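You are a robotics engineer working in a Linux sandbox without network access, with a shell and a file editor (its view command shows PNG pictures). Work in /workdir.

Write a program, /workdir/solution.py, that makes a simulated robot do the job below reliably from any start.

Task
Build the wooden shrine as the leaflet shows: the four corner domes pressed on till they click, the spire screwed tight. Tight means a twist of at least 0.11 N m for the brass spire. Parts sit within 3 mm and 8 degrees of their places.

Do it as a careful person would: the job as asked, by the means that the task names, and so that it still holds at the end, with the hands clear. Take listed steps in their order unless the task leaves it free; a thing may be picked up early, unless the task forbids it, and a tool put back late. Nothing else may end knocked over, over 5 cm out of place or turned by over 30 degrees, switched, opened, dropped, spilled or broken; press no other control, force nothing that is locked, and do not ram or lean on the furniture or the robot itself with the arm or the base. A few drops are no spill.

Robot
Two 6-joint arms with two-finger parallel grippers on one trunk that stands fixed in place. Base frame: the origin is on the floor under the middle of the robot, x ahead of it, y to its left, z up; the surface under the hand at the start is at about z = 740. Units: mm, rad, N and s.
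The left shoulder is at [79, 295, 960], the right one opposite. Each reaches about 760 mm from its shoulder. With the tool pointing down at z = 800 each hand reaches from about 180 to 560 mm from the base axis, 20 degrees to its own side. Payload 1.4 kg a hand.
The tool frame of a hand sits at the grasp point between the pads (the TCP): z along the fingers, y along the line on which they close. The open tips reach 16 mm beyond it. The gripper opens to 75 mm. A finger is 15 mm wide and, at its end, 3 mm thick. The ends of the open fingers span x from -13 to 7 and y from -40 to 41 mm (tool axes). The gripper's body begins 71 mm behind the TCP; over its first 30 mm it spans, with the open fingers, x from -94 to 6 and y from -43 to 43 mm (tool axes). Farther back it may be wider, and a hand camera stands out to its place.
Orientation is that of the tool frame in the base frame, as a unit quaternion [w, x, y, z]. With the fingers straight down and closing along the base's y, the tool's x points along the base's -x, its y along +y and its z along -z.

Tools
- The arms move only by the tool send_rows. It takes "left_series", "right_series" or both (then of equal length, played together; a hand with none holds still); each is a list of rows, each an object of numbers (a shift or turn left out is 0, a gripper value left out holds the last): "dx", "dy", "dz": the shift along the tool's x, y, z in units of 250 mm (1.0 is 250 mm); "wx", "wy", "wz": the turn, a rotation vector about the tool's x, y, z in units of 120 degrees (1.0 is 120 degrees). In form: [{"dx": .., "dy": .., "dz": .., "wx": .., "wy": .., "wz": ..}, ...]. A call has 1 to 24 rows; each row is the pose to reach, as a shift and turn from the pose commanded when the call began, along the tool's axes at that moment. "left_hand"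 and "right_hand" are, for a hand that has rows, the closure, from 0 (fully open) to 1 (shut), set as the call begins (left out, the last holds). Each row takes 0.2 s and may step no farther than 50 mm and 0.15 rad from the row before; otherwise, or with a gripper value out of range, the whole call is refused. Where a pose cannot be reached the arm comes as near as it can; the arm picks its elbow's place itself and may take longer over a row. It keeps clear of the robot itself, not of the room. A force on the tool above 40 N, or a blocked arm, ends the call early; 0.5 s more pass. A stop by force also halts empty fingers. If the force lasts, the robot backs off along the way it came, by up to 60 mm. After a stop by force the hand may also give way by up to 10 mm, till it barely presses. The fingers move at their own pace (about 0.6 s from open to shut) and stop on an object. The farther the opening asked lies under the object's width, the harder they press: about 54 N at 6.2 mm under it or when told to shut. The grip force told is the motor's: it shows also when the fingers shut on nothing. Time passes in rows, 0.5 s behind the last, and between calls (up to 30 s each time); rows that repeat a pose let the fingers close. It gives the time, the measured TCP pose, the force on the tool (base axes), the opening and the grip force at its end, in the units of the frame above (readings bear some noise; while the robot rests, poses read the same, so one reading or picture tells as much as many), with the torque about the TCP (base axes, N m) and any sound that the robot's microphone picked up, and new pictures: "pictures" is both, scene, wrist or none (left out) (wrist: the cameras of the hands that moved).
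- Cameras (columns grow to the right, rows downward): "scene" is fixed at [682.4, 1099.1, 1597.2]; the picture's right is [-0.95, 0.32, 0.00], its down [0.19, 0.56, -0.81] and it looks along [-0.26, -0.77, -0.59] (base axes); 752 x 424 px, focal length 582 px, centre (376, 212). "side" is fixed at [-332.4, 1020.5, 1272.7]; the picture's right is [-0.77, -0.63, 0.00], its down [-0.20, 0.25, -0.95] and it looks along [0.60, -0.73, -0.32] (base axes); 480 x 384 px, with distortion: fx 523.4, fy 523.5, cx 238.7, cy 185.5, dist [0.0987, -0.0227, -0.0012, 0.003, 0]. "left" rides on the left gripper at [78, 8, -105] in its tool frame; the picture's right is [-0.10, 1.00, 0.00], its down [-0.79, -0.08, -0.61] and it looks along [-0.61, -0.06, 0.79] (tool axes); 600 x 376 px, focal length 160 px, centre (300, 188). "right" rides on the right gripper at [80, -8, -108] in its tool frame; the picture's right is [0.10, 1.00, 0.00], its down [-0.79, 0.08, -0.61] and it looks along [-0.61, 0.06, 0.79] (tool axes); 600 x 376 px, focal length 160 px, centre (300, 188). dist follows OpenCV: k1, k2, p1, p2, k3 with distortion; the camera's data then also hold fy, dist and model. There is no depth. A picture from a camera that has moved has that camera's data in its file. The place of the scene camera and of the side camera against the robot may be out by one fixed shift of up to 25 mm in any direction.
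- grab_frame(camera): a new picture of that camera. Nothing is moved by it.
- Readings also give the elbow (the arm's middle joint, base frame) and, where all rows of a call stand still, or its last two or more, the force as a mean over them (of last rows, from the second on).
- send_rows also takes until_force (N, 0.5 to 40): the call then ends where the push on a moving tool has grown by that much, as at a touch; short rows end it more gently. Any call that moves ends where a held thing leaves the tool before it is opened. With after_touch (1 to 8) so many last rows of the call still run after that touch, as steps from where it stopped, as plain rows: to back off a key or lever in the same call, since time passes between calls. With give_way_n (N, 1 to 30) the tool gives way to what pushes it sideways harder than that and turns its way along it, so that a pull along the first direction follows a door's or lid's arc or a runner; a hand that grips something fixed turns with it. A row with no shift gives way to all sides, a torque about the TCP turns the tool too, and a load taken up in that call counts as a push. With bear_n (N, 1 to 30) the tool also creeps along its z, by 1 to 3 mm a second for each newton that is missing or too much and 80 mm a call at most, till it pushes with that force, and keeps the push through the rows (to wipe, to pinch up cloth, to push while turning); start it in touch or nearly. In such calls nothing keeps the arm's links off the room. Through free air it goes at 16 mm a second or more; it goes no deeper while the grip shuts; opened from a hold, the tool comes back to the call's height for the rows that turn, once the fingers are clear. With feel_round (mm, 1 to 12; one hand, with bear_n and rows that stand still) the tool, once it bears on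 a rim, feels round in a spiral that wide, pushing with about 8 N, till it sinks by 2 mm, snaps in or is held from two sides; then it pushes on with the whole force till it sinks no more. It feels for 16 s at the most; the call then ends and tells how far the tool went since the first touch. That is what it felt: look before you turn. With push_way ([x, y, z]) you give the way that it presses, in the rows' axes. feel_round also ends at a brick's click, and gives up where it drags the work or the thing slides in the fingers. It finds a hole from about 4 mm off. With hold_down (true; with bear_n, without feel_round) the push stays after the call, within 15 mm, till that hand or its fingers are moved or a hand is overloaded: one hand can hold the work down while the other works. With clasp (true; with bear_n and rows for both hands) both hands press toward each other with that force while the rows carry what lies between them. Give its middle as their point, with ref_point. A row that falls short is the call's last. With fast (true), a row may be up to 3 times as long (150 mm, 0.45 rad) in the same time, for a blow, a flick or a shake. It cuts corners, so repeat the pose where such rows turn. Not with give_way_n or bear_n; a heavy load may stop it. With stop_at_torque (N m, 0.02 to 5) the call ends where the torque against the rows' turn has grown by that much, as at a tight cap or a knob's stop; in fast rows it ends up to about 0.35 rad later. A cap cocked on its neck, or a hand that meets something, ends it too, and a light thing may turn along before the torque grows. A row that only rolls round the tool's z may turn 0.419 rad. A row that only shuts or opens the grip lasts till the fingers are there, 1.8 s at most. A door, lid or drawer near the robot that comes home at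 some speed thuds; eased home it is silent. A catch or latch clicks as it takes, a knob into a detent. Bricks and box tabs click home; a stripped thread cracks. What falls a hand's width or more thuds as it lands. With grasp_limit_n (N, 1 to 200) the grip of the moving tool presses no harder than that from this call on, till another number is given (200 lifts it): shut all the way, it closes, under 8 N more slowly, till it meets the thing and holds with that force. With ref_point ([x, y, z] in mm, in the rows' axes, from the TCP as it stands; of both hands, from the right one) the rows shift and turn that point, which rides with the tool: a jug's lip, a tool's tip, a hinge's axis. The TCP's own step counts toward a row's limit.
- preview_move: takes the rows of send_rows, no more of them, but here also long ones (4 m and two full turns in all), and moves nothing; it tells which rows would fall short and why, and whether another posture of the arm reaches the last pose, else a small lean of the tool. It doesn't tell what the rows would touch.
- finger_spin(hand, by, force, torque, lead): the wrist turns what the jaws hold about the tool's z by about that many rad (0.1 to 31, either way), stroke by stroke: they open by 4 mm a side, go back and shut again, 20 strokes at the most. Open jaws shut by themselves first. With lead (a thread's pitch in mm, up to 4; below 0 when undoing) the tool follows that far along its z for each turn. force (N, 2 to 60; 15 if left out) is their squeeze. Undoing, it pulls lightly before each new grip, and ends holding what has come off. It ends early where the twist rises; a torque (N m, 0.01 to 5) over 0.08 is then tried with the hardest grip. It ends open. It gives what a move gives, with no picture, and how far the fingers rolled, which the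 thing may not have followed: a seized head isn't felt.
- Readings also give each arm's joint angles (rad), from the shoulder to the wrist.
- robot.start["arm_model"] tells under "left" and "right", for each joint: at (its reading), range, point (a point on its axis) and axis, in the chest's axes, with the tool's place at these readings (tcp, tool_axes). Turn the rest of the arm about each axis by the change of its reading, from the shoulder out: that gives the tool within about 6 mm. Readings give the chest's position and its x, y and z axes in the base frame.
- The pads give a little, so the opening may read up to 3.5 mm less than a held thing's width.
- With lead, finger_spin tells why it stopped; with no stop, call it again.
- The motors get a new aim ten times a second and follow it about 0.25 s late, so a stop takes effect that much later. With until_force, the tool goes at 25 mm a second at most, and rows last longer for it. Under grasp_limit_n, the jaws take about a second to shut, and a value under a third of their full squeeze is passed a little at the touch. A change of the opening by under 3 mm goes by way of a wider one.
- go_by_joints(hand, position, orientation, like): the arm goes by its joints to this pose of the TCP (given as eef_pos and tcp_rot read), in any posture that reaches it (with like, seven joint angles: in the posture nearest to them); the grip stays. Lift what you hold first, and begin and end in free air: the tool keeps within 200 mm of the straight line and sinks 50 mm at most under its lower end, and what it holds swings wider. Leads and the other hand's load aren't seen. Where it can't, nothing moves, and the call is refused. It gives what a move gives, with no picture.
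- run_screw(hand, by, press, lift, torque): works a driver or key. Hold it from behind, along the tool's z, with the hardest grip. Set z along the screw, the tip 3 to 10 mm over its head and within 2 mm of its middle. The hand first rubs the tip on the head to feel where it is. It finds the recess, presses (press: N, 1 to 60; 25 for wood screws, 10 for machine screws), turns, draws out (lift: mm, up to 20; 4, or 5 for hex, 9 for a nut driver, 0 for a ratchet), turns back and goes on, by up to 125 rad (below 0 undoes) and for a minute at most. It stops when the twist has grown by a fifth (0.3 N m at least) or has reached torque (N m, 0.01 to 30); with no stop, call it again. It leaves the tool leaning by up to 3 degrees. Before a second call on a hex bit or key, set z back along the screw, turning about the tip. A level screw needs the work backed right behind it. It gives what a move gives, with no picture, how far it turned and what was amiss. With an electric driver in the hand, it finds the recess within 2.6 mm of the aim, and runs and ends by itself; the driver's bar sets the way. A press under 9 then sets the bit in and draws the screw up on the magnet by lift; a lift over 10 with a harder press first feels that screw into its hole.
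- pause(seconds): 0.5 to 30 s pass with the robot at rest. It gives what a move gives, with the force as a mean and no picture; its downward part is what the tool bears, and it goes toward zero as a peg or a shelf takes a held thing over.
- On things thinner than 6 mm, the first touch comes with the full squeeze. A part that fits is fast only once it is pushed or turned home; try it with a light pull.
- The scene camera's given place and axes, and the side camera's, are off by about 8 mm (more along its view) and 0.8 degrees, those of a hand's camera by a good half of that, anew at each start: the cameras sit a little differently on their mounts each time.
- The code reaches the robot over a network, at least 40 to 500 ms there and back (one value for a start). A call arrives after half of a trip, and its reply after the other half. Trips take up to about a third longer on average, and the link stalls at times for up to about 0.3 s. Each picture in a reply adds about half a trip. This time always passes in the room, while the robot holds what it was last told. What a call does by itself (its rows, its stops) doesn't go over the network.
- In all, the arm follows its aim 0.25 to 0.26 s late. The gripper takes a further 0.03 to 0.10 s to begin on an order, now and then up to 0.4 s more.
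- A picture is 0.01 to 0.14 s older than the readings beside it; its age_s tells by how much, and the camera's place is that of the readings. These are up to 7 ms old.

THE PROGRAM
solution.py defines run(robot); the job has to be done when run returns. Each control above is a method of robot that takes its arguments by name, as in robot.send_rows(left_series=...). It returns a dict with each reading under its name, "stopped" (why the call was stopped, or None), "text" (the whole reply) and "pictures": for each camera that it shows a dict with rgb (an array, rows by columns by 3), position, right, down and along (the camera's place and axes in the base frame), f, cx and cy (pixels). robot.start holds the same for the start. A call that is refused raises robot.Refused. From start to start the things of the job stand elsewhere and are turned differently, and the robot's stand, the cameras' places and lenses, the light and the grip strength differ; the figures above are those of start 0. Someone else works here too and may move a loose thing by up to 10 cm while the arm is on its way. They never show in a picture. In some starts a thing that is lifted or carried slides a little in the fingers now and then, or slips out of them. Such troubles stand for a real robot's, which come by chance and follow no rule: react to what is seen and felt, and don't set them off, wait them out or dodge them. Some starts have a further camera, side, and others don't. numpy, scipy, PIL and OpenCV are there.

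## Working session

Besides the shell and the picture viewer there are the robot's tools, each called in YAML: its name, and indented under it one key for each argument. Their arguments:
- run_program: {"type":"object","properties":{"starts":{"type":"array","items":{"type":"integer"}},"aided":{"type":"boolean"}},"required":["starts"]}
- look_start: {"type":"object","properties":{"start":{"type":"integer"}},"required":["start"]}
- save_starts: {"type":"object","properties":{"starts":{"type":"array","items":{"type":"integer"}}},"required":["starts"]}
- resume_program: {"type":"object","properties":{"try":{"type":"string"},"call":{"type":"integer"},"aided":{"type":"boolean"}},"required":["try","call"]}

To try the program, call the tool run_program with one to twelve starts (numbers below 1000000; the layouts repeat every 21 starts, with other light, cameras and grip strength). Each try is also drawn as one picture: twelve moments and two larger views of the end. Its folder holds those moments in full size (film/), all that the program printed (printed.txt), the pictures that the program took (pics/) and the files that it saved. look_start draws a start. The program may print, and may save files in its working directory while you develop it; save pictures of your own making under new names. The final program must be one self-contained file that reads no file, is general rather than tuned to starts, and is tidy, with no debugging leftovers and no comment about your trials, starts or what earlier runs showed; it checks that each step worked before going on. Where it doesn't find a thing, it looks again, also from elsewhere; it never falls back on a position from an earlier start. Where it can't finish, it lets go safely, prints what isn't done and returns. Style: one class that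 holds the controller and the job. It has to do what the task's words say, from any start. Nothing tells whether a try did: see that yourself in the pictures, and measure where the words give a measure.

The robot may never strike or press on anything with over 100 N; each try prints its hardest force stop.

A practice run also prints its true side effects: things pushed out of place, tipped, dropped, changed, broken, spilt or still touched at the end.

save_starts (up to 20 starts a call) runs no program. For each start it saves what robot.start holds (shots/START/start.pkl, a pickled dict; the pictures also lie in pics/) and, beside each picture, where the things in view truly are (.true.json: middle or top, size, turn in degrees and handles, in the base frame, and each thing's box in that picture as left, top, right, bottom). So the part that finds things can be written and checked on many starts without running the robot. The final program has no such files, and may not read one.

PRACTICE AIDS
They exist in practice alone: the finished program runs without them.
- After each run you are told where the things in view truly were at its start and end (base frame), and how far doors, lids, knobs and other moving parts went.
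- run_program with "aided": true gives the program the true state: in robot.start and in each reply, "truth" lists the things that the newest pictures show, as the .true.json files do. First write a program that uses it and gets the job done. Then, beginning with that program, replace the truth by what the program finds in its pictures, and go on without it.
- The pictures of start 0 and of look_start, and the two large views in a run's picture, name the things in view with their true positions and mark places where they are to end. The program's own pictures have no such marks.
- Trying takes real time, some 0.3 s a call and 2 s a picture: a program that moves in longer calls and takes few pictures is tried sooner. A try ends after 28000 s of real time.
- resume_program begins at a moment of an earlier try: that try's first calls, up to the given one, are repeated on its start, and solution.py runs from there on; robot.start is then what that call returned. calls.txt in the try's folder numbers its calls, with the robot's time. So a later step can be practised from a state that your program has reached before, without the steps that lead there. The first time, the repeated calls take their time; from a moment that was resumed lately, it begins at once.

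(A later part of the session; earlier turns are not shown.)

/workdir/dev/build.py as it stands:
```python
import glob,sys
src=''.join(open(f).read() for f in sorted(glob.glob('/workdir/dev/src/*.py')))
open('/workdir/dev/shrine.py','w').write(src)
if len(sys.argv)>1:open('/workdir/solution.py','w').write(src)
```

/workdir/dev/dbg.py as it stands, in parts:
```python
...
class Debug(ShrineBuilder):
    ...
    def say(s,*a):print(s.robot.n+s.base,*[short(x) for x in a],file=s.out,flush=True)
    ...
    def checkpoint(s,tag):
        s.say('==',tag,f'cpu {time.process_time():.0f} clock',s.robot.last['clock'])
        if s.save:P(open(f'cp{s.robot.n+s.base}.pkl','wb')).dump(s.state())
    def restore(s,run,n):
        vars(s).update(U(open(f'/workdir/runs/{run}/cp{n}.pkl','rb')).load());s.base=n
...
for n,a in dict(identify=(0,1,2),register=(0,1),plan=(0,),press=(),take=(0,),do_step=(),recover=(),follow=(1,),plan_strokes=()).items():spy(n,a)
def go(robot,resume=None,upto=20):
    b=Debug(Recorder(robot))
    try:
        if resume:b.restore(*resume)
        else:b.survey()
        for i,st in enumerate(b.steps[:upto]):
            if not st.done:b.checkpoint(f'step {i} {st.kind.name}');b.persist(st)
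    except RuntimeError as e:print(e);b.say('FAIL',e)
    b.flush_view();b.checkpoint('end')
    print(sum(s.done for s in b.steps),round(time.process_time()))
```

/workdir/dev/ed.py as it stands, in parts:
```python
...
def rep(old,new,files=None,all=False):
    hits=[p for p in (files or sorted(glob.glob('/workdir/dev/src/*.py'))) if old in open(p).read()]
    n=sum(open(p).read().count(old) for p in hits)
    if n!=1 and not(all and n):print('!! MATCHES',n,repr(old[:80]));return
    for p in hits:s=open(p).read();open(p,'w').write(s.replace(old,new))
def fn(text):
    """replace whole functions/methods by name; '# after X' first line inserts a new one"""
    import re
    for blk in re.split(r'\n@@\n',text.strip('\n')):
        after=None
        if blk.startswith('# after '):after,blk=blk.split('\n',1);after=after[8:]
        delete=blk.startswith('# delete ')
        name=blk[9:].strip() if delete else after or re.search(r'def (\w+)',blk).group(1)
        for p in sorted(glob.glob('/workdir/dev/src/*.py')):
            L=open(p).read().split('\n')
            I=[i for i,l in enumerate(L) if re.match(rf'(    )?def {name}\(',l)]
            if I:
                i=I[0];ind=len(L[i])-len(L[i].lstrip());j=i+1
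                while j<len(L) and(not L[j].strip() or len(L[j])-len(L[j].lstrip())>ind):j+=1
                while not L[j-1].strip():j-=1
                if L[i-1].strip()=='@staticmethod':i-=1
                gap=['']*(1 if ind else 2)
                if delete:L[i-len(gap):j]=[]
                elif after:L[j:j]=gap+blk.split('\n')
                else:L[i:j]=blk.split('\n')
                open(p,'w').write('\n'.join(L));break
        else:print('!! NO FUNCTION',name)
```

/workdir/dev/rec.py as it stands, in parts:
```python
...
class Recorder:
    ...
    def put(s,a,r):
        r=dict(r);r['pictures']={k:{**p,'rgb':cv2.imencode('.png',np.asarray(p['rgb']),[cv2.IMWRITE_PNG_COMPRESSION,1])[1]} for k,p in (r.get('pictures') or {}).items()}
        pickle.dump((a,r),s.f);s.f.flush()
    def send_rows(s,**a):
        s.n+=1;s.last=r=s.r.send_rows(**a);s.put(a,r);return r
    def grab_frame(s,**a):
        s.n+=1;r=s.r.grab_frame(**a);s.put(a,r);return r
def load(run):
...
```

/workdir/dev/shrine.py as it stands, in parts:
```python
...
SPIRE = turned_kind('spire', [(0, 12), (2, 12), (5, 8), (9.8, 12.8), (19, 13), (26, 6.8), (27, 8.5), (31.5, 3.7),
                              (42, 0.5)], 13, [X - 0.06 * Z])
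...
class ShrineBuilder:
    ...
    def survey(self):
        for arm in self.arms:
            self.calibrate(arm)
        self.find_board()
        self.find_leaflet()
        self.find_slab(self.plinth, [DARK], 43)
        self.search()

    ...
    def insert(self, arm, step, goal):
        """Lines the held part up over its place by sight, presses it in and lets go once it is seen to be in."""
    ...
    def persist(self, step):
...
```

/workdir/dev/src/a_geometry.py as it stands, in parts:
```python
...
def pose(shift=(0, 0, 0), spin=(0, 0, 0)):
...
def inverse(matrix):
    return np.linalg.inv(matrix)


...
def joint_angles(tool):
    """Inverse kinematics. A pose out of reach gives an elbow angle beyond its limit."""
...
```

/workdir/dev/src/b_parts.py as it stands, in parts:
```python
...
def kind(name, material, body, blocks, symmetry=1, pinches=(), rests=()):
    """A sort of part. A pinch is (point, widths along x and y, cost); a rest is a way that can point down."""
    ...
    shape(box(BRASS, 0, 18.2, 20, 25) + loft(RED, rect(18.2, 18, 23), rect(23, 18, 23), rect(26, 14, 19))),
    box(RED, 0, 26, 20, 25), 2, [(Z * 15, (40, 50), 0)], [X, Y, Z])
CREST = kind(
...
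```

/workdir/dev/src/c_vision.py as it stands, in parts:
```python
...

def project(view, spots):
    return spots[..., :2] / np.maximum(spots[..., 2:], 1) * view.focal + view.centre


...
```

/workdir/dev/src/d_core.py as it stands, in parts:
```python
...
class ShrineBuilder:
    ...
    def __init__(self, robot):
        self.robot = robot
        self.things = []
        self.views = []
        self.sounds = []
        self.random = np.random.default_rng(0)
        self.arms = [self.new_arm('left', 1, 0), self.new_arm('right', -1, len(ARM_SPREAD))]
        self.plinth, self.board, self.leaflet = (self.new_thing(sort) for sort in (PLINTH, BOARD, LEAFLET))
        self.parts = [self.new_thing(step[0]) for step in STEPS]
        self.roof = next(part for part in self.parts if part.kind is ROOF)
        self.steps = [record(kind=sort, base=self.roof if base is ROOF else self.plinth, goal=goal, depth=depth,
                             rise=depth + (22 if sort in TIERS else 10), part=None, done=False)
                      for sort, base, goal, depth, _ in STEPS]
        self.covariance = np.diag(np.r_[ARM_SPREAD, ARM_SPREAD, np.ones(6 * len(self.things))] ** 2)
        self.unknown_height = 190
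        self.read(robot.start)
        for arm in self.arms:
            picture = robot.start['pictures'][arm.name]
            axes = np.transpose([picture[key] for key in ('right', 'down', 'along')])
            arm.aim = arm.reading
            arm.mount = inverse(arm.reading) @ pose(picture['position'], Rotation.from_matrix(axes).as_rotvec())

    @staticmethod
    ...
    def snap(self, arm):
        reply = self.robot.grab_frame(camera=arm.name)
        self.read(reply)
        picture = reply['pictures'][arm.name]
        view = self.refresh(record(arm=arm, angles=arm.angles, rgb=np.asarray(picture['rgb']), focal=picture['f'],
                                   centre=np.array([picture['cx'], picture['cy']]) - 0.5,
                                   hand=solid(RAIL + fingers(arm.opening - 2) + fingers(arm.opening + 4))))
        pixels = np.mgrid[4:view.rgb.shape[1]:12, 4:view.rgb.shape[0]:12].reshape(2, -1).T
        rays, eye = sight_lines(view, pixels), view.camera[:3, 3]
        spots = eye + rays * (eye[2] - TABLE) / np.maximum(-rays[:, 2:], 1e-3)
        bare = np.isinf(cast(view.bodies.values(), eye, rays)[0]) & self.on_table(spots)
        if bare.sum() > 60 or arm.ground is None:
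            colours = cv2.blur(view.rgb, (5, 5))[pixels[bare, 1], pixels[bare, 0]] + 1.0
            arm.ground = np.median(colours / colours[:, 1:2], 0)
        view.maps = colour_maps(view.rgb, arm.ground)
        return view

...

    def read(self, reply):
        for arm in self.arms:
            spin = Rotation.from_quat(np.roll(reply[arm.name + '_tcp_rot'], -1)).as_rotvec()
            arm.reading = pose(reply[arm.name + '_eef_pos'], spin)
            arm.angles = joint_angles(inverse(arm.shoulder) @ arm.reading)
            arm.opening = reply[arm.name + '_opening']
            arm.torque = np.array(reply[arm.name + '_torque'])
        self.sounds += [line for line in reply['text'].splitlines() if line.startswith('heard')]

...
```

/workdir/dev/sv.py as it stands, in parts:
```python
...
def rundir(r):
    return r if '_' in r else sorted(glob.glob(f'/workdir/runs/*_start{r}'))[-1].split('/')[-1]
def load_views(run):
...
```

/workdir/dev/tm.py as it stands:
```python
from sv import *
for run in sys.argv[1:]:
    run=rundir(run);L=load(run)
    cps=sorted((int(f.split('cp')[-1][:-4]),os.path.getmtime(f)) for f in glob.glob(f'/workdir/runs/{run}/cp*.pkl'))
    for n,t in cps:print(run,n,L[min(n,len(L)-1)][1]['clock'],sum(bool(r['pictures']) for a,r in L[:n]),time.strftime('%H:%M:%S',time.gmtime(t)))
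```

```bash
cd /workdir/dev; cat > /tmp/e.py <<'E'
from ed import *
rep('''        reply = self.robot.grab_frame(camera=arm.name)
        self.read(reply)
        picture = reply['pictures'][arm.name]
''','''        picture = self.robot.grab_frame(camera=arm.name)['pictures'][arm.name]
        self.note_reading(arm, picture_pose(picture) @ inverse(arm.mount))
''')
rep('''            picture = robot.start['pictures'][arm.name]
            axes = np.transpose([picture[key] for key in ('right', 'down', 'along')])
            arm.aim = arm.reading
            arm.mount = inverse(arm.reading) @ pose(picture['position'], Rotation.from_matrix(axes).as_rotvec())
''','''            arm.aim = arm.reading
            arm.mount = inverse(arm.reading) @ picture_pose(robot.start['pictures'][arm.name])
''')
rep('''def project(view, spots):''','''def picture_pose(picture):
    axes = np.transpose([picture[key] for key in ('right', 'down', 'along')])
    return pose(picture['position'], Rotation.from_matrix(axes).as_rotvec())


def project(view, spots):''')
rep('''    def read(self, reply):
''','''    @staticmethod
    def note_reading(arm, reading):
        arm.reading = reading
        arm.angles = joint_angles(inverse(arm.shoulder) @ reading)

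    def read(self, reply):
''')
rep('''            arm.reading = pose(reply[arm.name + '_eef_pos'], spin)
            arm.angles = joint_angles(inverse(arm.shoulder) @ arm.reading)
''','''            self.note_reading(arm, pose(reply[arm.name + '_eef_pos'], spin))
''')
rep('[(Z * 15, (40, 50), 0)]','[(Z * 18, (40, 50), 0)]')
rep('''s.n+=1;r=s.r.grab_frame(**a);s.put(a,r);return r''','''s.n+=1;r=s.r.grab_frame(**a);s.put(a,{**s.last,**r});return r''',['rec.py'])
rep('''def go(robot,resume=None,upto=20):
    b=Debug(Recorder(robot))
    try:
        if resume:b.restore(*resume)
        else:b.survey()
        for i,st in enumerate(b.steps[:upto]):
            if not st.done:b.checkpoint(f'step {i} {st.kind.name}');b.persist(st)
    except RuntimeError as e:print(e);b.say('FAIL',e)
''','''class Abort(Exception):pass
def go(robot,resume=None,upto=20,cap=260,skip=(),total=2300):
    b=Debug(Recorder(robot));b.robot.limit=520
    try:
        if resume:b.restore(*resume)
        else:b.survey()
        for i,st in enumerate(b.steps[:upto]):
            if not st.done and i not in skip:
                b.robot.limit=min(total,b.robot.last['clock']+cap+200*(st.kind is SPIRE))
                b.checkpoint(f'step {i} {st.kind.name}');b.persist(st)
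    except (RuntimeError,TimeoutError) as e:print(e);b.say('FAIL',e)
    except Exception:b.say(traceback.format_exc());print(traceback.format_exc()[-300:])
''',['dbg.py'])
rep('''s.n+=1;s.last=r=s.r.send_rows''','''if s.last['clock']>getattr(s,'limit',1e9):raise TimeoutError('out of time')
        s.n+=1;s.last=r=s.r.send_rows''',['rec.py'])
E
python3 - < /tmp/e.py; python3 build.py; cat t3.py | head -40; time python3 t3.py 2>&1 | tail -30
```

```text
from t1 import *
def setup(bx,by,px,py,yaw):
    b=ShrineBuilder(Replay('017_start1'));b.unknown_height=0;I=np.eye(6)
    b.assume(b.board,None,pose((bx,by,740)),I);b.assume(b.leaflet,None,pose((bx+205,by-40,740)),I)
    b.assume(b.plinth,None,pose((px,py,749),Z*yaw*DEG),I)
    for p,st in zip(b.parts,STEPS):
        if st[4]:b.assume(p,b.board,pose(st[4]),I)
    return b
def best(b,p,T,rise):
    c=b.reach_costs(p.kind,T[None],[rise])[0];b.add_crowding(c,p,T,rise)
    a,h=np.unravel_index(c.argmin(),c.shape);t=T@p.kind.holds[h]
    return f"{c.min():.1f}{'LR'[a]}{np.arctan2(-t[2,0],-t[2,2])/DEG:.0f}" if np.isfinite(c.min()) else '---'
if __name__=='__main__':
  for L in [(450,40,479,40,0),(450,-10,479,-10,0),(450,-110,479,-110,0),(450,-160,479,-160,0),(400,-10,429,-10,0),(500,-10,529,-10,0),(500,-104,529,-103,0),(500,-110,378,-118,5),(450,-10,486,-35,-13),(450,-60,368,-61,187),(450,-60,500,-93,-89)]:
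    b=setup(*L);o=[];t=time.time()
    for p,st in zip(b.parts,b.steps):
        T=b.place(st.base)@st.goal
        s=p.kind.name[:2]+':'+best(b,p,T,st.depth+10)
        if p.local is not None:
            pl=b.plan(p,T,st.depth)
            s+='<'+best(b,p,b.place(p),20)+(f'={pl.cost:.0f}' if pl else '=X')
        o.append(s);b.assume(p,st.base,st.goal,np.eye(6))
    print(L,round(time.time()-t),*o)
(450, 40, 479, 40, 0) 2 se:0.8L20 ba:0.9L40<0.6R20=9 ra:0.5L40<0.4R20=6 ra:0.5R40<0.4R10=6 la:0.4L20 la:0.4R20 pi:1.4L40<0.4R30=11 pi:1.9R50<0.4R30=8 pi:0.4L30<0.4R30=6 pi:0.5R30<0.4R30=6 ro:0.5L40 do:1.1L30 do:1.2R40 do:0.9L20 do:1.0R30 la:1.6R60 mi:1.2L40 sm:1.2L40 sp:0.6L40 cr:1.0R40<0.6R20=7
(450, -10, 479, -10, 0) 2 se:0.9R20 ba:1.1L50<0.6R10=7 ra:0.5L40<0.4R10=6 ra:0.5R40<0.5R0=7 la:0.4L20 la:0.4R20 pi:1.8L40<0.4R30=9 pi:1.3R40<0.4R30=7 pi:0.4L30<0.4R30=6 pi:0.4R30<0.4R30=6 ro:0.6R40 do:1.1L30 do:1.1R30 do:1.0L20 do:1.0R20 la:1.5L50 mi:1.3R40 sm:1.3R40 sp:0.6R40 cr:1.0L40<0.6R20=7
(450, -110, 479, -110, 0) 2 se:0.8R10 ba:0.9R40<0.6R20=6 ra:0.5R40<0.5R0=7 ra:0.5R40<0.4R10=6 la:0.4R20 la:0.3R20 pi:1.6R40<0.4R30=7 pi:1.7R20<0.4R30=7 pi:0.4R30<0.4R30=6 pi:0.4R30<0.5R30=6 ro:0.5R30 do:1.1R30 do:1.0R30 do:1.0R20 do:0.9R20 la:1.7L60 mi:1.2R30 sm:1.2R30 sp:0.6R40 cr:1.1R40<0.7R10=7
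(450, -160, 479, -160, 0) 2 se:0.7R10 ba:1.1R40<0.5R30=6 ra:0.5R40<0.4R10=6 ra:0.5R40<0.4R20=6 la:0.4R20 la:0.4R20 pi:1.4R40<0.4R30=7 pi:1.6R20<0.4R30=8 pi:0.4R30<0.5R30=6 pi:0.4R30<0.5R40=6 ro:0.5R30 do:1.1R30 do:1.0R30 do:0.9R20 do:0.9R20 la:3.9R60 mi:1.1R30 sm:1.1R30 sp:0.6R40 cr:1.2R40<0.8R10=8
(400, -10, 429, -10, 0) 2 se:0.8R10 ba:0.6R30<0.5R10=6 ra:0.5L40<0.4R10=6 ra:0.5R40<0.5R0=7 la:0.3L20 la:0.3R20 pi:0.7L40<0.4R30=6 pi:0.7R40<0.4R30=6 pi:0.4L30<0.4R30=6 pi:0.4R30<0.4R30=6 ro:0.5R40 do:1.0L30 do:1.0R30 do:0.9L20 do:0.9R20 la:1.4L50 mi:1.3R40 sm:1.3R40 sp:0.6R40 cr:0.9L40<0.6R20=7
(500, -10, 529, -10, 0) 1 se:1.1R30 ba:1.8L70<1.4R10=X ra:0.5L40<0.4R20=7 ra:0.5R40<0.5R10=7 la:0.4L20 la:0.4R20 pi:2.8L40<0.5R40=11 pi:2.6R-60<0.5R40=8 pi:0.5L30<0.5R40=6 pi:0.5R30<0.5R40=6 ro:0.7R50 do:1.3L40 do:1.3R40 do:1.0L30 do:1.0R30 la:2.2R60 mi:1.4R50 sm:1.4R50 sp:0.8R50 cr:1.1R40<0.7R20=7
(500, -104, 529, -103, 0) 1 se:0.9R20 ba:2.1L80<0.9R30=10 ra:0.5R40<0.5R0=7 ra:0.5R40<0.4R20=6 la:0.4R20 la:0.4R20 pi:2.8R40<0.5R40=8 pi:2.2R30<0.5R40=8 pi:0.5R30<0.5R40=6 pi:0.4R30<0.6R40=6 ro:0.5R40 do:1.4L60 do:1.2R40 do:1.0R30 do:1.0R20 la:3.9R60 mi:1.2R40 sm:1.2R40 sp:0.6R40 cr:1.2R40<0.8R20=7
(500, -110, 378, -118, 5) 2 se:0.7R0 ba:0.5R30<0.9R30=6 ra:0.5L40<0.5R0=7 ra:0.6R40<0.4R20=6 la:0.4L20 la:0.4R10 pi:0.5L40<0.5R40=6 pi:0.8R30<0.5R40=6 pi:0.4R30<0.6R40=6 pi:0.4R20<0.6R40=6 ro:0.5R30 do:0.9R20 do:0.9R20 do:0.9R20 do:0.9R20 la:1.3L40 mi:1.1R30 sm:1.1R30 sp:0.6R30 cr:0.9L40<0.7R10=7
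(450, -10, 486, -35, -13) 2 se:0.9R20 ba:0.7R40<0.6R10=6 ra:0.5L40<0.4R10=6 ra:0.5R40<0.5R0=7 la:0.4L20 la:0.4R20 pi:1.7R50<0.4R30=8 pi:0.6R40<0.4R30=6 pi:0.4L30<0.4R30=6 pi:0.5R30<0.4R30=6 ro:0.6L40 do:1.3L40 do:1.1R30 do:1.0L30 do:0.9R20 la:1.4R50 mi:1.3L50 sm:1.3L50 sp:0.6R40 cr:0.9R40<0.9R40=7
(450, -60, 368, -61, 187) 2 se:0.7R0 ba:0.4R20<0.6R20=6 ra:0.4R10<0.4R10=6 ra:0.4R10<0.4R10=6 la:0.4R20 la:0.4L20 pi:0.4L30<0.4R30=6 pi:0.4L30<0.4R30=6 pi:0.4R30<0.4R30=6 pi:0.4R30<0.4R30=6 ro:0.5R30 do:0.9R20 do:0.9R20 do:0.9R20 do:0.9L20 la:1.2L30 mi:1.1R30 sm:1.1R30 sp:0.6R30 cr:0.9L40<0.6R10=9
(450, -60, 500, -93, -89) 2 se:0.8R10 ba:0.4R30<0.6R20=6 ra:1.3L60<0.5R20=8 ra:0.5R10<0.4R10=6 la:0.5R30 la:0.4R20 pi:0.5R30<0.4R30=6 pi:0.4R30<0.4R30=6 pi:0.5R40<0.4R30=6 pi:0.4R30<0.4R30=6 ro:0.5R30 do:1.1R30 do:0.9R20 do:1.3R30 do:0.9R20 la:1.2R30 mi:1.2R30 sm:1.2R30 sp:0.6R40 cr:0.9R40<0.9R30=7
real	0m21.573s
user	0m20.162s
sys	0m1.295s
```

```bash
cd /workdir; cat > solution.py <<'E'
import sys; sys.path.insert(0,'/workdir/dev')
from dbg import go
def run(robot):go(robot,cap=200)
E
```

```text
(no output)
```

run_program:
  starts: [0,8,1,3,4,7]
  aided: true

```text
start 0: the program ran to its end; ended at 443 s after 300 calls; force stops 0; side effects: shrine screen is still touched; picture: runs/022_start0/film.png
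truly, at the start (base frame, mm): shrine plinth middle [479.0, 40.0, 766.0], turned -90.0 degrees; red shrine seat middle [318.0, 36.0, 762.0], turned -103.0 degrees; fretted back screen middle [495.0, -260.0, 808.0], turned -90.0 degrees; side railing middle [420.0, -151.0, 776.0], turned -90.0 degrees; small shrine lamp middle [597.0, -429.0, 758.0], turned -32.0 degrees; side railing middle [420.0, -259.0, 776.0], turned -90.0 degrees; small shrine lamp middle [326.0, -333.0, 767.0], turned 8.0 degrees; shrine pillar middle [575.0, -177.0, 827.0], turned -90.0 degrees; shrine pillar middle [575.0, -229.0, 827.0], turned -90.0 degrees; shrine pillar middle [575.0, -281.0, 827.0], turned -90.0 degrees; shrine pillar middle [575.0, -333.0, 827.0], turned -90.0 degrees; shrine roof middle [520.0, 245.0, 791.0], turned -90.0 degrees; large tower tier middle [374.0, 415.0, 759.0], turned -98.0 degrees; middle tower tier middle [533.0, 448.0, 757.0], turned 25.0 degrees; small tower tier middle [443.0, 432.0, 759.0], turned 99.0 degrees; brass arch crest middle [495.0, -135.0, 772.0], turned -90.0 degrees
truly, at the end (base frame, mm): shrine plinth middle [479.0, 40.0, 766.0], turned -90.0 degrees; red shrine seat middle [497.0, 40.0, 790.0], turned -90.0 degrees; fretted back screen middle [539.0, 33.0, 841.0], turned -91.0 degrees; side railing middle [420.0, -151.0, 776.0], turned -90.0 degrees; small shrine lamp middle [597.0, -429.0, 758.0], turned -32.0 degrees; side railing middle [420.0, -259.0, 776.0], turned -90.0 degrees; small shrine lamp middle [326.0, -333.0, 767.0], turned 8.0 degrees; shrine pillar middle [575.0, -177.0, 827.0], turned -90.0 degrees; shrine pillar middle [575.0, -229.0, 827.0], turned -90.0 degrees; shrine pillar middle [575.0, -281.0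, 827.0], turned -90.0 degrees; shrine pillar middle [575.0, -333.0, 827.0], turned -90.0 degrees; shrine roof middle [520.0, 245.0, 791.0], turned -90.0 degrees; large tower tier middle [374.0, 415.0, 759.0], turned -98.0 degrees; middle tower tier middle [540.0, 501.0, 750.0], turned 15.0 degrees; small tower tier middle [443.0, 432.0, 759.0], turned 99.0 degrees; brass arch crest middle [495.0, -135.0, 772.0], turned -90.0 degrees
Setback: the back screen cannot be lined up.
Setback: the back screen cannot be lined up.
Setback: the back screen cannot be lined up.
Setback: the back screen cannot be lined up.
Setback: the back screen cannot be lined up.
Setback: the back screen cannot be lined up.
Setback: the back screen cannot be lined up.
Setback: the back screen cannot be lined up.
the back screen could not be fitted
1 103

start 8: the program ran to its end; ended at 505 s after 326 calls; force stops 0; side effects: shrine pillar is still touched; picture: runs/022_start8/film.png
truly, at the start (base frame, mm): shrine plinth middle [479.0, -160.0, 766.0], turned -90.0 degrees; red shrine seat middle [279.0, -449.0, 760.0], turned -47.0 degrees; fretted back screen middle [495.0, -460.0, 808.0], turned -90.0 degrees; side railing middle [420.0, -351.0, 776.0], turned -90.0 degrees; small shrine lamp middle [373.0, -340.0, 767.0], turned 35.0 degrees; side railing middle [420.0, -459.0, 776.0], turned -90.0 degrees; small shrine lamp middle [529.0, -513.0, 767.0], turned 170.0 degrees; shrine pillar middle [575.0, -377.0, 827.0], turned -90.0 degrees; shrine pillar middle [575.0, -429.0, 827.0], turned -90.0 degrees; shrine pillar middle [575.0, -481.0, 827.0], turned -90.0 degrees; shrine pillar middle [575.0, -533.0, 827.0], turned -90.0 degrees; shrine roof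 middle [520.0, 45.0, 791.0], turned -90.0 degrees; large tower tier middle [567.0, 221.0, 759.0], turned 23.0 degrees; middle tower tier middle [442.0, 176.0, 759.0], turned 178.0 degrees; small tower tier middle [326.0, 209.0, 759.0], turned 175.0 degrees; brass arch crest middle [495.0, -335.0, 772.0], turned -90.0 degrees
truly, at the end (base frame, mm): shrine plinth middle [479.0, -160.0, 766.0], turned -90.0 degrees; red shrine seat middle [498.0, -159.0, 790.0], turned 90.0 degrees; fretted back screen middle [542.0, -159.0, 829.0], turned 90.0 degrees; side railing middle [496.0, -102.0, 797.0], turned 0.0 degrees; small shrine lamp middle [413.0, -101.0, 794.0], turned 136.0 degrees; side railing middle [496.0, -218.0, 797.0], turned 0.0 degrees; small shrine lamp middle [413.0, -218.0, 794.0], turned 165.0 degrees; shrine pillar middle [573.0, -377.0, 843.0], turned -90.0 degrees; shrine pillar middle [575.0, -429.0, 827.0], turned -90.0 degrees; shrine pillar middle [575.0, -481.0, 827.0], turned -90.0 degrees; shrine pillar middle [575.0, -533.0, 827.0], turned -90.0 degrees; shrine roof middle [520.0, 45.0, 791.0], turned -90.0 degrees; large tower tier middle [567.0, 221.0, 759.0], turned 23.0 degrees; middle tower tier middle [442.0, 176.0, 759.0], turned 178.0 degrees; small tower tier middle [326.0, 209.0, 759.0], turned 175.0 degrees; brass arch crest middle [495.0, -335.0, 772.0], turned -90.0 degrees
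Setback: the lamp does not go in.
Setback: the lamp does not sit right.
Setback: no free way for the arm.
Setback: no free way for the arm.
Setback: no free way for the arm.
Setback: no free way for the arm.
Setback: no free way for the arm.
Setback: no free way for the arm.
Setback: no free way for the arm.
Setback: no free way for the arm.
the pillar could not be fitted
6 102

start 1: the program ran to its end; ended at 593 s after 263 calls; force stops 0; side effects: none; picture: runs/022_start1/film.png
truly, at the start (base frame, mm): shrine plinth middle [479.0, -110.0, 766.0], turned -90.0 degrees; red shrine seat middle [256.0, -344.0, 753.0], turned 85.0 degrees; fretted back screen middle [495.0, -410.0, 808.0], turned -90.0 degrees; side railing middle [420.0, -301.0, 776.0], turned -90.0 degrees; small shrine lamp middle [433.0, -229.0, 767.0], turned 169.0 degrees; side railing middle [420.0, -409.0, 776.0], turned -90.0 degrees; small shrine lamp middle [650.0, -473.0, 758.0], turned -6.0 degrees; shrine pillar middle [575.0, -327.0, 827.0], turned -90.0 degrees; shrine pillar middle [575.0, -379.0, 827.0], turned -90.0 degrees; shrine pillar middle [575.0, -431.0, 827.0], turned -90.0 degrees; shrine pillar middle [575.0, -483.0, 827.0], turned -90.0 degrees; shrine roof middle [520.0, 95.0, 791.0], turned -90.0 degrees; large tower tier middle [326.0, 247.0, 759.0], turned 28.0 degrees; middle tower tier middle [390.0, 79.0, 759.0], turned -84.0 degrees; small tower tier middle [453.0, 236.0, 759.0], turned 163.0 degrees; brass arch crest middle [495.0, -285.0, 772.0], turned -90.0 degrees
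truly, at the end (base frame, mm): shrine plinth middle [479.0, -110.0, 766.0], turned -90.0 degrees; red shrine seat middle [497.0, -109.0, 790.0], turned 90.0 degrees; fretted back screen middle [542.0, -110.0, 829.0], turned 90.0 degrees; side railing middle [495.0, -51.0, 797.0], turned -180.0 degrees; small shrine lamp middle [413.0, -51.0, 794.0], turned 141.0 degrees; side railing middle [496.0, -167.0, 797.0], turned 0.0 degrees; small shrine lamp middle [650.0, -473.0, 758.0], turned -6.0 degrees; shrine pillar middle [575.0, -327.0, 827.0], turned -90.0 degrees; shrine pillar middle [575.0, -379.0, 827.0], turned -90.0 degrees; shrine pillar middle [575.0, -431.0, 827.0], turned -90.0 degrees; shrine pillar middle [575.0, -483.0, 827.0], turned -90.0 degrees; shrine roof middle [492.0, 64.0, 791.0], turned -90.0 degrees; large tower tier middle [326.0, 247.0, 759.0], turned 28.0 degrees; middle tower tier middle [390.0, 79.0, 759.0], turned -84.0 degrees; small tower tier middle [453.0, 236.0, 759.0], turned 163.0 degrees; brass arch crest middle [495.0, -285.0, 772.0], turned -90.0 degrees
Setback: the railing is not where it was.
Setback: the railing is not where it was.
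Setback: the railing is not where it was.
Setback: the lamp is out of reach.
Setback: the lamp is out of reach.
Setback: the lamp is out of reach.
Setback: the lamp is out of reach.
Setback: the lamp is out of reach.
Setback: the lamp is out of reach.
Setback: the lamp is out of reach.
Setback: the lamp is out of reach.
the lamp could not be fitted
5 148

start 3: the program ran to its end; ended at 527 s after 318 calls; force stops 0; side effects: shrine pillar is still touched; picture: runs/022_start3/film.png
truly, at the start (base frame, mm): shrine plinth middle [479.0, -160.0, 766.0], turned -90.0 degrees; red shrine seat middle [263.0, -489.0, 753.0], turned -180.0 degrees; fretted back screen middle [495.0, -460.0, 808.0], turned -90.0 degrees; side railing middle [420.0, -351.0, 776.0], turned -90.0 degrees; small shrine lamp middle [374.0, -276.0, 767.0], turned -47.0 degrees; side railing middle [420.0, -459.0, 776.0], turned -90.0 degrees; small shrine lamp middle [256.0, -242.0, 758.0], turned -141.0 degrees; shrine pillar middle [575.0, -377.0, 827.0], turned -90.0 degrees; shrine pillar middle [575.0, -429.0, 827.0], turned -90.0 degrees; shrine pillar middle [575.0, -481.0, 827.0], turned -90.0 degrees; shrine pillar middle [575.0, -533.0, 827.0], turned -90.0 degrees; shrine roof middle [520.0, 45.0, 791.0], turned -90.0 degrees; large tower tier middle [405.0, 2.0, 759.0], turned -85.0 degrees; middle tower tier middle [481.0, 250.0, 757.0], turned -110.0 degrees; small tower tier middle [400.0, 105.0, 759.0], turned -90.0 degrees; brass arch crest middle [495.0, -335.0, 772.0], turned -90.0 degrees
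truly, at the end (base frame, mm): shrine plinth middle [479.0, -160.0, 766.0], turned -90.0 degrees; red shrine seat middle [497.0, -160.0, 790.0], turned -91.0 degrees; fretted back screen middle [542.0, -160.0, 829.0], turned 90.0 degrees; side railing middle [496.0, -102.0, 797.0], turned 0.0 degrees; small shrine lamp middle [413.0, -101.0, 794.0], turned 41.0 degrees; side railing middle [496.0, -218.0, 797.0], turned 0.0 degrees; small shrine lamp middle [413.0, -218.0, 794.0], turned 116.0 degrees; shrine pillar middle [573.0, -378.0, 842.0], turned -90.0 degrees; shrine pillar middle [575.0, -429.0, 827.0], turned -90.0 degrees; shrine pillar middle [575.0, -481.0, 827.0], turned -90.0 degrees; shrine pillar middle [575.0, -533.0, 827.0], turned -90.0 degrees; shrine roof middle [520.0, 45.0, 791.0], turned -90.0 degrees; large tower tier middle [405.0, 2.0, 759.0], turned -85.0 degrees; middle tower tier middle [482.0, 250.0, 757.0], turned -110.0 degrees; small tower tier middle [400.0, 105.0, 759.0], turned -90.0 degrees; brass arch crest middle [495.0, -335.0, 772.0], turned -90.0 degrees
Setback: no free way for the arm.
Setback: no free way for the arm.
Setback: no free way for the arm.
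Setback: no free way for the arm.
Setback: no free way for the arm.
Setback: no free way for the arm.
Setback: no free way for the arm.
Setback: no free way for the arm.
the pillar could not be fitted
6 100

start 4: the program ran to its end; ended at 579 s after 329 calls; force stops 0; side effects: shrine rail is still touched; picture: runs/022_start4/film.png
truly, at the start (base frame, mm): shrine plinth middle [486.0, -35.0, 766.0], turned -103.0 degrees; red shrine seat middle [266.0, -9.0, 757.0], turned -76.0 degrees; fretted back screen middle [495.0, -310.0, 808.0], turned -90.0 degrees; side railing middle [420.0, -201.0, 776.0], turned -90.0 degrees; small shrine lamp middle [457.0, -393.0, 767.0], turned 66.0 degrees; side railing middle [420.0, -309.0, 776.0], turned -90.0 degrees; small shrine lamp middle [622.0, -278.0, 758.0], turned 105.0 degrees; shrine pillar middle [575.0, -227.0, 827.0], turned -90.0 degrees; shrine pillar middle [575.0, -279.0, 827.0], turned -90.0 degrees; shrine pillar middle [575.0, -331.0, 827.0], turned -90.0 degrees; shrine pillar middle [575.0, -383.0, 827.0], turned -90.0 degrees; shrine roof middle [520.0, 195.0, 791.0], turned -90.0 degrees; large tower tier middle [594.0, 429.0, 755.0], turned 31.0 degrees; middle tower tier middle [391.0, 400.0, 757.0], turned 164.0 degrees; small tower tier middle [270.0, 194.0, 755.0], turned -135.0 degrees; brass arch crest middle [495.0, -185.0, 772.0], turned -90.0 degrees
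truly, at the end (base frame, mm): shrine plinth middle [487.0, -35.0, 766.0], turned -103.0 degrees; red shrine seat middle [504.0, -40.0, 790.0], turned -103.0 degrees; fretted back screen middle [548.0, -49.0, 829.0], turned 77.0 degrees; side railing middle [519.0, 20.0, 808.0], turned -12.0 degrees; small shrine lamp middle [457.0, -393.0, 767.0], turned 66.0 degrees; side railing middle [420.0, -309.0, 776.0], turned -90.0 degrees; small shrine lamp middle [622.0, -278.0, 758.0], turned 105.0 degrees; shrine pillar middle [575.0, -227.0, 827.0], turned -90.0 degrees; shrine pillar middle [575.0, -279.0, 827.0], turned -90.0 degrees; shrine pillar middle [575.0, -331.0, 827.0], turned -90.0 degrees; shrine pillar middle [575.0, -383.0, 827.0], turned -90.0 degrees; shrine roof middle [520.0, 195.0, 791.0], turned -90.0 degrees; large tower tier middle [594.0, 429.0, 755.0], turned 31.0 degrees; middle tower tier middle [391.0, 401.0, 757.0], turned 165.0 degrees; small tower tier middle [270.0, 194.0, 755.0], turned -135.0 degrees; brass arch crest middle [495.0, -185.0, 772.0], turned -90.0 degrees
Setback: the railing does not go in.
Setback: the railing does not go in.
out of time
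2 155

start 7: the program ran to its end; ended at 851 s after 510 calls; force stops 0; side effects: shrine rail is still touched; picture: runs/022_start7/film.png
truly, at the start (base frame, mm): shrine plinth middle [429.0, -10.0, 766.0], turned -90.0 degrees; red shrine seat middle [318.0, -334.0, 762.0], turned 42.0 degrees; fretted back screen middle [445.0, -310.0, 808.0], turned -90.0 degrees; side railing middle [370.0, -201.0, 776.0], turned -90.0 degrees; small shrine lamp middle [210.0, -81.0, 758.0], turned -20.0 degrees; side railing middle [370.0, -309.0, 776.0], turned -90.0 degrees; small shrine lamp middle [287.0, 17.0, 767.0], turned 42.0 degrees; shrine pillar middle [525.0, -227.0, 827.0], turned -90.0 degrees; shrine pillar middle [525.0, -279.0, 827.0], turned -90.0 degrees; shrine pillar middle [525.0, -331.0, 827.0], turned -90.0 degrees; shrine pillar middle [525.0, -383.0, 827.0], turned -90.0 degrees; shrine roof middle [457.0, 236.0, 791.0], turned 83.0 degrees; large tower tier middle [450.0, 409.0, 756.0], turned -58.0 degrees; middle tower tier middle [622.0, 282.0, 750.0], turned 78.0 degrees; small tower tier middle [307.0, 338.0, 759.0], turned 20.0 degrees; brass arch crest middle [445.0, -185.0, 772.0], turned -90.0 degrees
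truly, at the end (base frame, mm): shrine plinth middle [429.0, -10.0, 766.0], turned -90.0 degrees; red shrine seat middle [447.0, -10.0, 790.0], turned 90.0 degrees; fretted back screen middle [492.0, -10.0, 829.0], turned -90.0 degrees; side railing middle [445.0, 48.0, 797.0], turned 0.0 degrees; small shrine lamp middle [210.0, -81.0, 758.0], turned -20.0 degrees; side railing middle [398.0, -69.0, 808.0], turned -179.0 degrees; small shrine lamp middle [287.0, 17.0, 767.0], turned 42.0 degrees; shrine pillar middle [525.0, -227.0, 827.0], turned -90.0 degrees; shrine pillar middle [525.0, -279.0, 827.0], turned -90.0 degrees; shrine pillar middle [525.0, -331.0, 827.0], turned -90.0 degrees; shrine pillar middle [525.0, -383.0, 827.0], turned -90.0 degrees; shrine roof middle [457.0, 236.0, 791.0], turned 83.0 degrees; large tower tier middle [450.0, 410.0, 756.0], turned -58.0 degrees; middle tower tier middle [635.0, 336.0, 750.0], turned 78.0 degrees; small tower tier middle [307.0, 338.0, 759.0], turned 20.0 degrees; brass arch crest middle [445.0, -185.0, 772.0], turned -90.0 degrees
Setback: the seat does not go in.
Setback: the back screen is not where it was.
Setback: the railing does not go in.
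Setback: the railing does not go in.
out of time
3 161
```

```bash
cd /workdir/dev; for s in 0 8 1 3 4 7; do python3 tm.py $s | sed -n '1p;$p'; done; sed -n '/step 0/,$p' ../runs/022_start0/out.txt | cut -c1-170 | head -50
```

```text
022_start0 122 285.4 54 04:48:59
022_start0 300 442.6 100 04:53:31
022_start8 88 216.0 40 04:47:46
022_start8 326 505.1 103 04:56:37
022_start1 110 345.7 50 04:50:05
022_start1 263 592.5 96 04:55:25
022_start3 100 250.7 45 04:48:07
022_start3 318 527.2 102 04:55:58
022_start4 116 312.4 55 04:50:30
022_start4 329 579.4 100 04:59:00
022_start7 147 370.6 67 04:51:10
022_start7 510 851.3 161 05:04:41
122 == step 0 seat cpu 91 clock 285.40
122 plan seat0 -> <left w50 c6.2 last=True [502.5  45.3 779.8] y0 t1.5 lean12>
124 look l plin:0.65/9.3/0.9 boar:0.84/1.7/0.1 roof:0.81/2.4/0.3 seat:0.66/0.4/0.2
126 look l plin:0.55/2.0/0.2 boar:0.81/1.0/0.1 roof:0.80/0.9/0.1 seat:0.65/0.3/0.6
133 look l plin:0.67/0.6/0.3 boar:0.86/1.4/0.1 roof:0.81/0.5/0.1 seat:0.74/0.5/0.8
133 take seat0 -> None
135 look l plin:0.87/3.8/1.1 boar:0.60/1.7/0.2 roof:0.68/0.6/0.1 seat:0.67/0.4/0.3
137 look l plin:0.89/1.1/0.2 boar:0.65/0.5/0.1 roof:0.67/0.3/0.0 seat:0.70/0.2/1.0
140 press -> 1.62
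141 look l plin:0.88/0.5/0.1 boar:0.66/0.1/0.0 roof:0.66/0.3/0.1 seat:0.69/0.8/0.8
141 aside 1.4 above 1.6 angle 1.2
144 aside 1.2 above 2.0 angle 1.5
145 look l plin:0.88/0.8/0.1 boar:0.58/0.4/0.1 roof:0.69/0.2/0.0 seat:0.70/1.4/0.7
145 aside 1.1 above 0.7 angle 0.7
145 do_step -> None
145 == step 1 back screen cpu 93 clock 311.20
145 plan back screen1 -> <right w6 c8.8 last=True [535.1  44.4 772.7] y0 t0.1 lean40>
148 look r plin:0.72/1.3/0.1 boar:0.49/0.8/0.1 back:0.57/0.4/0.3
150 look r plin:0.74/0.4/0.0 boar:0.52/1.0/0.1 back:0.66/0.1/0.2
154 look r plin:0.68/1.1/0.1 boar:0.49/0.5/0.1 back:0.81/0.7/0.4
154 take back screen1 -> None
156 follow roof10 -> None
156 look r plin:0.83/16.1/2.0 boar:0.00/0.0/0.0 roof:0.18/0.0/0.0 back:0.80/0.2/0.1
160 look r plin:0.81/11.6/1.5 boar:0.00/0.0/0.0 roof:0.50/3.7/0.3 back:0.82/0.3/0.2
164 look r plin:0.82/1.8/0.3 boar:0.00/0.0/0.0 roof:0.55/0.6/0.0 back:0.86/0.2/0.1
168 press -> 8.88
169 press -> 10.63
170 press -> 6.39
171 press -> 27.21
172 press -> 10.31
173 press -> 9.36
174 press -> 11.02
175 press -> 25.45
176 press -> 9.14
178 look r plin:0.82/1.4/0.3 boar:0.00/0.0/0.0 roof:0.56/0.2/0.0 back:0.82/0.4/0.5
178 aside 4.1 above 10.8 angle 2.6
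180 look r plin:0.83/1.8/0.2 boar:0.00/0.0/0.0 roof:0.53/0.5/0.1 back:0.89/0.2/0.1
184 look r plin:0.82/0.8/0.1 boar:0.00/0.0/0.0 roof:0.52/0.0/0.0 back:0.91/0.1/0.0
188 look r plin:0.82/0.8/0.1 boar:0.00/0.0/0.0 roof:0.53/0.1/0.0 back:0.90/0.2/0.1
192 look r plin:0.82/0.2/0.0 boar:0.00/0.0/0.0 roof:0.54/0.0/0.0 back:0.89/0.1/0.1
192 do_step RAISED the back screen cannot be lined up
195 recover -> None
198 look r plin:0.83/0.5/0.0 boar:0.00/0.0/0.0 roof:0.54/0.2/0.0 back:0.85/0.2/0.2
202 look r plin:0.83/0.2/0.1 boar:0.00/0.0/0.0 roof:0.55/0.1/0.0 back:0.86/0.1/0.0
206 look r plin:0.83/0.3/0.0 boar:0.00/0.0/0.0 roof:0.54/0.1/0.0 back:0.87/0.1/0.0
210 look r plin:0.83/0.0/0.0 boar:0.00/0.0/0.0 roof:0.54/0.0/0.0 back:0.86/0.0/0.0
210 do_step RAISED the back screen cannot be lined up
211 recover -> None
213 look r plin:0.82/0.8/0.1 boar:0.00/0.0/0.0 roof:0.53/0.1/0.0 back:0.83/0.1/0.1
217 look r plin:0.83/0.4/0.0 boar:0.00/0.0/0.0 roof:0.54/0.0/0.0 back:0.83/0.1/0.1
```

```bash
cd /workdir/dev; cat > lg.py <<'E'
"""lg.py RUN a b: compact log"""
import sys,re,glob
r=sys.argv[1];run=r if '_' in r else sorted(glob.glob(f'/workdir/runs/*_start{r}'))[-1].split('/')[-1]
a,b=(int(sys.argv[2]),int(sys.argv[3])) if len(sys.argv)>3 else (0,1e9)
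full='f' in sys.argv
out=[]
for l in open(f'/workdir/runs/{run}/out.txt'):
    l=l.rstrip()
    m=re.match(r'(\d+) (\S+)',l)
    if m and not a<=int(m[1])<=b:continue
    if not full:
        if m and m[2] in('take','follow','recover','track') and 'RAISED' not in l or 'do_step -> None' in l:continue
        l=re.sub(r' boar:\S+','',l)
        l=re.sub(r'(\w\w)\w*:0?\.?(\d\d|1\.00)/',r'\1\2/',l).replace('look ','')
    if m and m[2]=='press' and out and ' press ' in out[-1]:out[-1]+=' '+l.split('-> ')[-1];continue
    out.append(l[:200])
print('\n'.join(out))
E
python3 lg.py 8 88 330
```

```text
88 r pl89/1.2/0.1 ro80/0.3/0.1
88 identify [v88 v86 v42 v49] lamp [253.9 -86.2 740. ] -> <0.40 605 [239.2 -57.2 748.6] y-72 t87.4>
88 identify [v88 v86 v42 v49] dome [253.9 -86.2 740. ] -> <0.51 378 [257.7 -83.5 751. ] y-135 t85.4>
88 identify [v88 v86 v42 v49] spire [253.9 -86.2 740. ] -> <0.46 837 [252.1 -90.7 738.7] y-4 t0.2>
88 identify [v84 v86 v88 v42] lamp [243.9 -56.2 740. ] -> <0.36 718 [252.4 -87.4 751.8] y117 t87.7>
88 identify [v84 v86 v88 v42] dome [243.9 -56.2 740. ] -> <0.73 626 [239.3 -55.2 740.4] y-3 t0.4>
88 identify [v84 v86 v88 v42] spire [243.9 -56.2 740. ] -> <0.54 976 [239.4 -55.  735.7] y3 t1.3>
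88 register spire18 <0.76 874 [333.3 139.4 748.7] y3 t0.3> -> None
88 register dome11 <0.73 626 [239.3 -55.2 740.4] y-3 t0.4> -> None
88 register dome12 <0.71 546 [411.2 233.4 748.6] y-3 t0.7> -> None
88 register lamp4 <0.69 569 [ 367.6 -340.4  750.1] y4 t0.4> -> None
88 register lamp5 <0.69 509 [ 524.5 -513.6  749.3] y0 t0.5> -> None
88 register dome13 <0.66 537 [273.9 -12.6 744.4] y-0 t14.9 loose> -> None
88 register dome14 <0.51 378 [257.7 -83.5 751. ] y-135 t85.4> -> None
88 == step 0 seat cpu 87 clock 216.00
88 plan seat0 -> <right w40 c6.3 last=True [ 492.1 -160.6  776.6] y-180 t0.0 lean0>
90 r pl86/1.4/0.1 se62/0.4/0.3
92 r pl83/0.8/0.1 se63/0.4/1.3
97 r pl88/0.7/0.0 se63/0.4/0.4
99 r pl88/1.5/0.1 ro71/0.1/0.0 se70/0.2/0.4
103 r pl84/0.9/0.1 ro57/0.3/0.0 se69/0.2/0.4
107 press -> 1.08
108 r pl85/0.6/0.1 ro00/0.0/0.0 se70/0.1/0.3
108 aside 0.8 above 1.2 angle 0.4
111 aside 0.8 above 2.2 angle 0.4
112 r pl90/0.7/0.0 ro70/0.2/0.0 se81/0.9/0.6
112 aside 0.7 above 0.4 angle 0.6
112 == step 1 back screen cpu 88 clock 253.20
112 plan back screen1 -> <right w6 c6.4 last=True [ 537.  -160.6  772.5] y-180 t0.1 lean30>
115 r pl00/0.0/0.0 ro00/0.0/0.0 ba77/0.1/0.3
117 r pl00/0.0/0.0 ro00/0.0/0.0 ba65/0.1/0.1
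121 r pl00/0.0/0.0 ro00/0.0/0.0 ba79/1.4/0.9
124 r pl82/1.1/0.1 ro63/0.1/0.0 ba73/0.1/0.4
127 r pl80/0.9/0.1 ro65/0.0/0.0 ba80/0.1/0.0
130 press -> 0.68
131 r pl78/0.7/0.1 ro65/0.1/0.0 ba82/0.2/0.3
131 aside 0.6 above 0.5 angle 0.4
134 aside 0.9 above 1.7 angle 0.4
135 r pl81/1.2/0.3 ro55/0.2/0.0 ba63/0.9/2.7
135 aside 1.0 above 0.0 angle 2.7
135 == step 2 railing cpu 90 clock 282.60
135 plan railing2 -> <right w6 c6.4 last=True [ 489.8 -102.2  772.4] y90 t0.1 lean40>
138 r pl73/0.7/0.1 ro00/0.0/0.0 ra80/0.3/0.4
140 r pl56/0.0/0.0 ro00/0.0/0.0 ra55/0.1/0.2
144 r pl00/0.0/0.0 ro00/0.0/0.0 ra88/0.2/0.5
146 r pl89/0.7/0.1 ro83/0.5/0.0 ra70/0.1/0.2
148 r pl91/0.2/0.0 ro82/0.2/0.0 ra82/1.3/0.9
152 press -> -0.29
153 r pl89/0.5/0.0 ro78/0.2/0.0 ra86/0.4/0.5
153 aside 1.0 above -0.4 angle 0.2
156 aside 0.5 above 0.4 angle 0.2
157 r pl90/0.7/0.1 ro86/0.1/0.0 ra90/0.3/0.3
157 aside 0.2 above -0.2 angle 0.3
157 == step 3 railing cpu 92 clock 309.20
157 plan railing3 -> <right w6 c6.1 last=True [ 489.6 -218.7  772.6] y90 t0.1 lean40>
159 r pl00/0.0/0.0 ro00/0.0/0.0 ra53/0.4/0.7
161 r pl00/0.0/0.0 ro00/0.0/0.0 ra39/0.0/0.0
165 r pl00/0.0/0.0 ro00/0.0/0.0 ra61/0.5/0.8
167 r pl89/0.9/0.1 ro73/0.2/0.0 ra76/1.6/0.6
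170 r pl82/1.1/0.2 ro68/0.2/0.0 ra89/0.4/0.1
173 press -> 8.34 8.32 -0.05
179 r pl75/1.0/0.1 ro61/0.2/0.0 ra86/0.4/0.4
179 aside 1.9 above -0.4 angle 0.5
182 aside 2.1 above 0.3 angle 0.7
183 r pl87/0.7/0.1 ro76/0.1/0.0 ra82/0.3/0.4
183 aside 0.3 above 0.1 angle 0.4
183 == step 4 lamp cpu 93 clock 339.10
183 plan lamp4 -> <right w21 c5.7 last=True [ 407.6 -102.7  779.4] y105 t0.1 lean20>
185 r pl69/1.4/0.2 ro00/0.0/0.0 la73/0.9/0.2
187 r pl78/1.0/0.2 ro00/0.0/0.0 la73/0.3/0.4
191 r pl79/1.2/0.1 ro00/0.0/0.0 la72/0.5/0.5
193 r pl74/0.9/0.1 ro92/0.3/0.0 la79/0.1/0.5
196 r pl75/0.5/0.0 ro91/0.4/0.0 la81/0.3/0.3
198 press -> 3.03 -3.93
202 r pl78/0.6/0.1 ro90/0.2/0.0 la85/0.4/0.9
202 aside 0.7 above -3.5 angle 0.7
205 aside 0.8 above -2.9 angle 0.7
206 r pl79/0.6/0.1 ro94/0.3/0.0 la78/1.7/1.3
206 aside 1.2 above -1.0 angle 1.3
206 == step 5 lamp cpu 95 clock 365.10
206 plan lamp5 -> <right w21 c6.6 last=True [ 407.8 -218.8  779.5] y75 t0.0 lean50>
208 r pl59/0.9/0.1 la71/0.9/0.3
210 r pl15/0.0/0.0 la83/0.2/0.4
215 r pl32/0.0/0.0 la79/0.6/1.1
217 r pl74/0.9/0.2 ro00/0.0/0.0 la83/0.9/0.8
221 r pl72/0.3/0.2 ro00/0.0/0.0 la82/0.2/0.5
224 press -> 2.85 3.03 3.16 2.93 3.16 2.80 3.10 2.94 3.21
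234 r pl68/0.6/0.4 ro00/0.0/0.0 la82/0.1/0.3
234 aside 8.2 above 3.1 angle 2.1
236 r pl75/0.8/0.1 ro00/0.0/0.0 la85/0.3/0.6
238 r pl75/0.9/0.1 ro00/0.0/0.0 la81/0.2/0.6
241 press -> 2.74 2.87 3.16 3.40 3.21 3.27 3.37 2.86 3.41
251 r pl69/1.4/0.3 ro00/0.0/0.0 la83/0.3/0.9
251 aside 6.4 above 3.0 angle 1.2
253 r pl75/0.7/0.1 ro00/0.0/0.0 la86/0.3/0.7
256 r pl73/0.3/0.1 ro00/0.0/0.0 la88/0.3/0.6
259 press -> 2.78 3.30 3.29 3.22 3.24 3.54 3.60 3.61 3.39
269 r pl69/1.0/0.2 ro00/0.0/0.0 la86/0.9/1.7
269 aside 6.4 above 3.4 angle 1.2
270 do_step RAISED the lamp does not go in
273 r pl78/0.7/0.2 ro00/0.0/0.0 la82/0.1/0.3
277 r pl74/0.8/0.1 ro00/0.0/0.0 la88/0.1/0.2
279 r pl73/0.6/0.4 ro00/0.0/0.0 la89/0.0/0.2
283 press -> -3.32
284 r pl68/0.3/0.2 ro00/0.0/0.0 la79/0.6/0.3
284 aside 1.1 above -3.3 angle 0.8
287 aside 1.8 above -2.6 angle 0.9
288 r pl78/1.4/0.0 ro00/0.0/0.0 la80/3.3/0.4
288 aside 1.1 above -3.1 angle 0.4
288 do_step RAISED the lamp does not sit right
290 plan lamp5 -> <right w21 c5.8 last=True [ 408.3 -218.5  779.4] y-0 t0.1 lean10>
292 r pl66/0.2/0.2 ro41/0.1/0.0 la88/0.5/0.4
294 r pl75/1.1/0.1 ro00/0.0/0.0 la87/0.2/0.2
298 r pl70/0.6/0.1 ro00/0.0/0.0 la86/0.4/0.9
300 r pl85/1.5/0.2 ro83/0.5/0.1 la81/0.1/0.4
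303 r pl84/0.3/0.1 ro81/0.1/0.0 la85/0.1/0.4
306 press -> -3.55
307 r pl79/0.8/0.1 ro80/0.2/0.0 la90/0.1/0.3
307 aside 0.6 above -3.5 angle 0.3
310 aside 0.3 above -2.9 angle 0.3
311 r pl80/1.0/0.1 ro79/0.2/0.0 la88/1.5/0.9
311 aside 1.2 above -0.7 angle 0.9
311 == step 6 pillar cpu 101 clock 489.10
311 plan pillar6 -> <right w22 c6.6 last=True [ 536.6 -102.3  770.5] y90 t0.0 lean40>
313 r pl74/0.9/0.1 ro51/0.1/0.0 pi73/0.4/0.8
315 r pl74/0.5/0.1 ro00/0.0/0.0 pi72/0.5/0.7
319 r pl77/0.9/0.2 ro00/0.0/0.0 pi74/0.8/0.9
319 do_step RAISED no free way for the arm
320 do_step RAISED no free way for the arm
321 do_step RAISED no free way for the arm
322 do_step RAISED no free way for the arm
323 do_step RAISED no free way for the arm
324 do_step RAISED no free way for the arm
325 do_step RAISED no free way for the arm
326 do_step RAISED no free way for the arm
326 FAIL the pillar could not be fitted
326 == end cpu 102 clock 505.10
```

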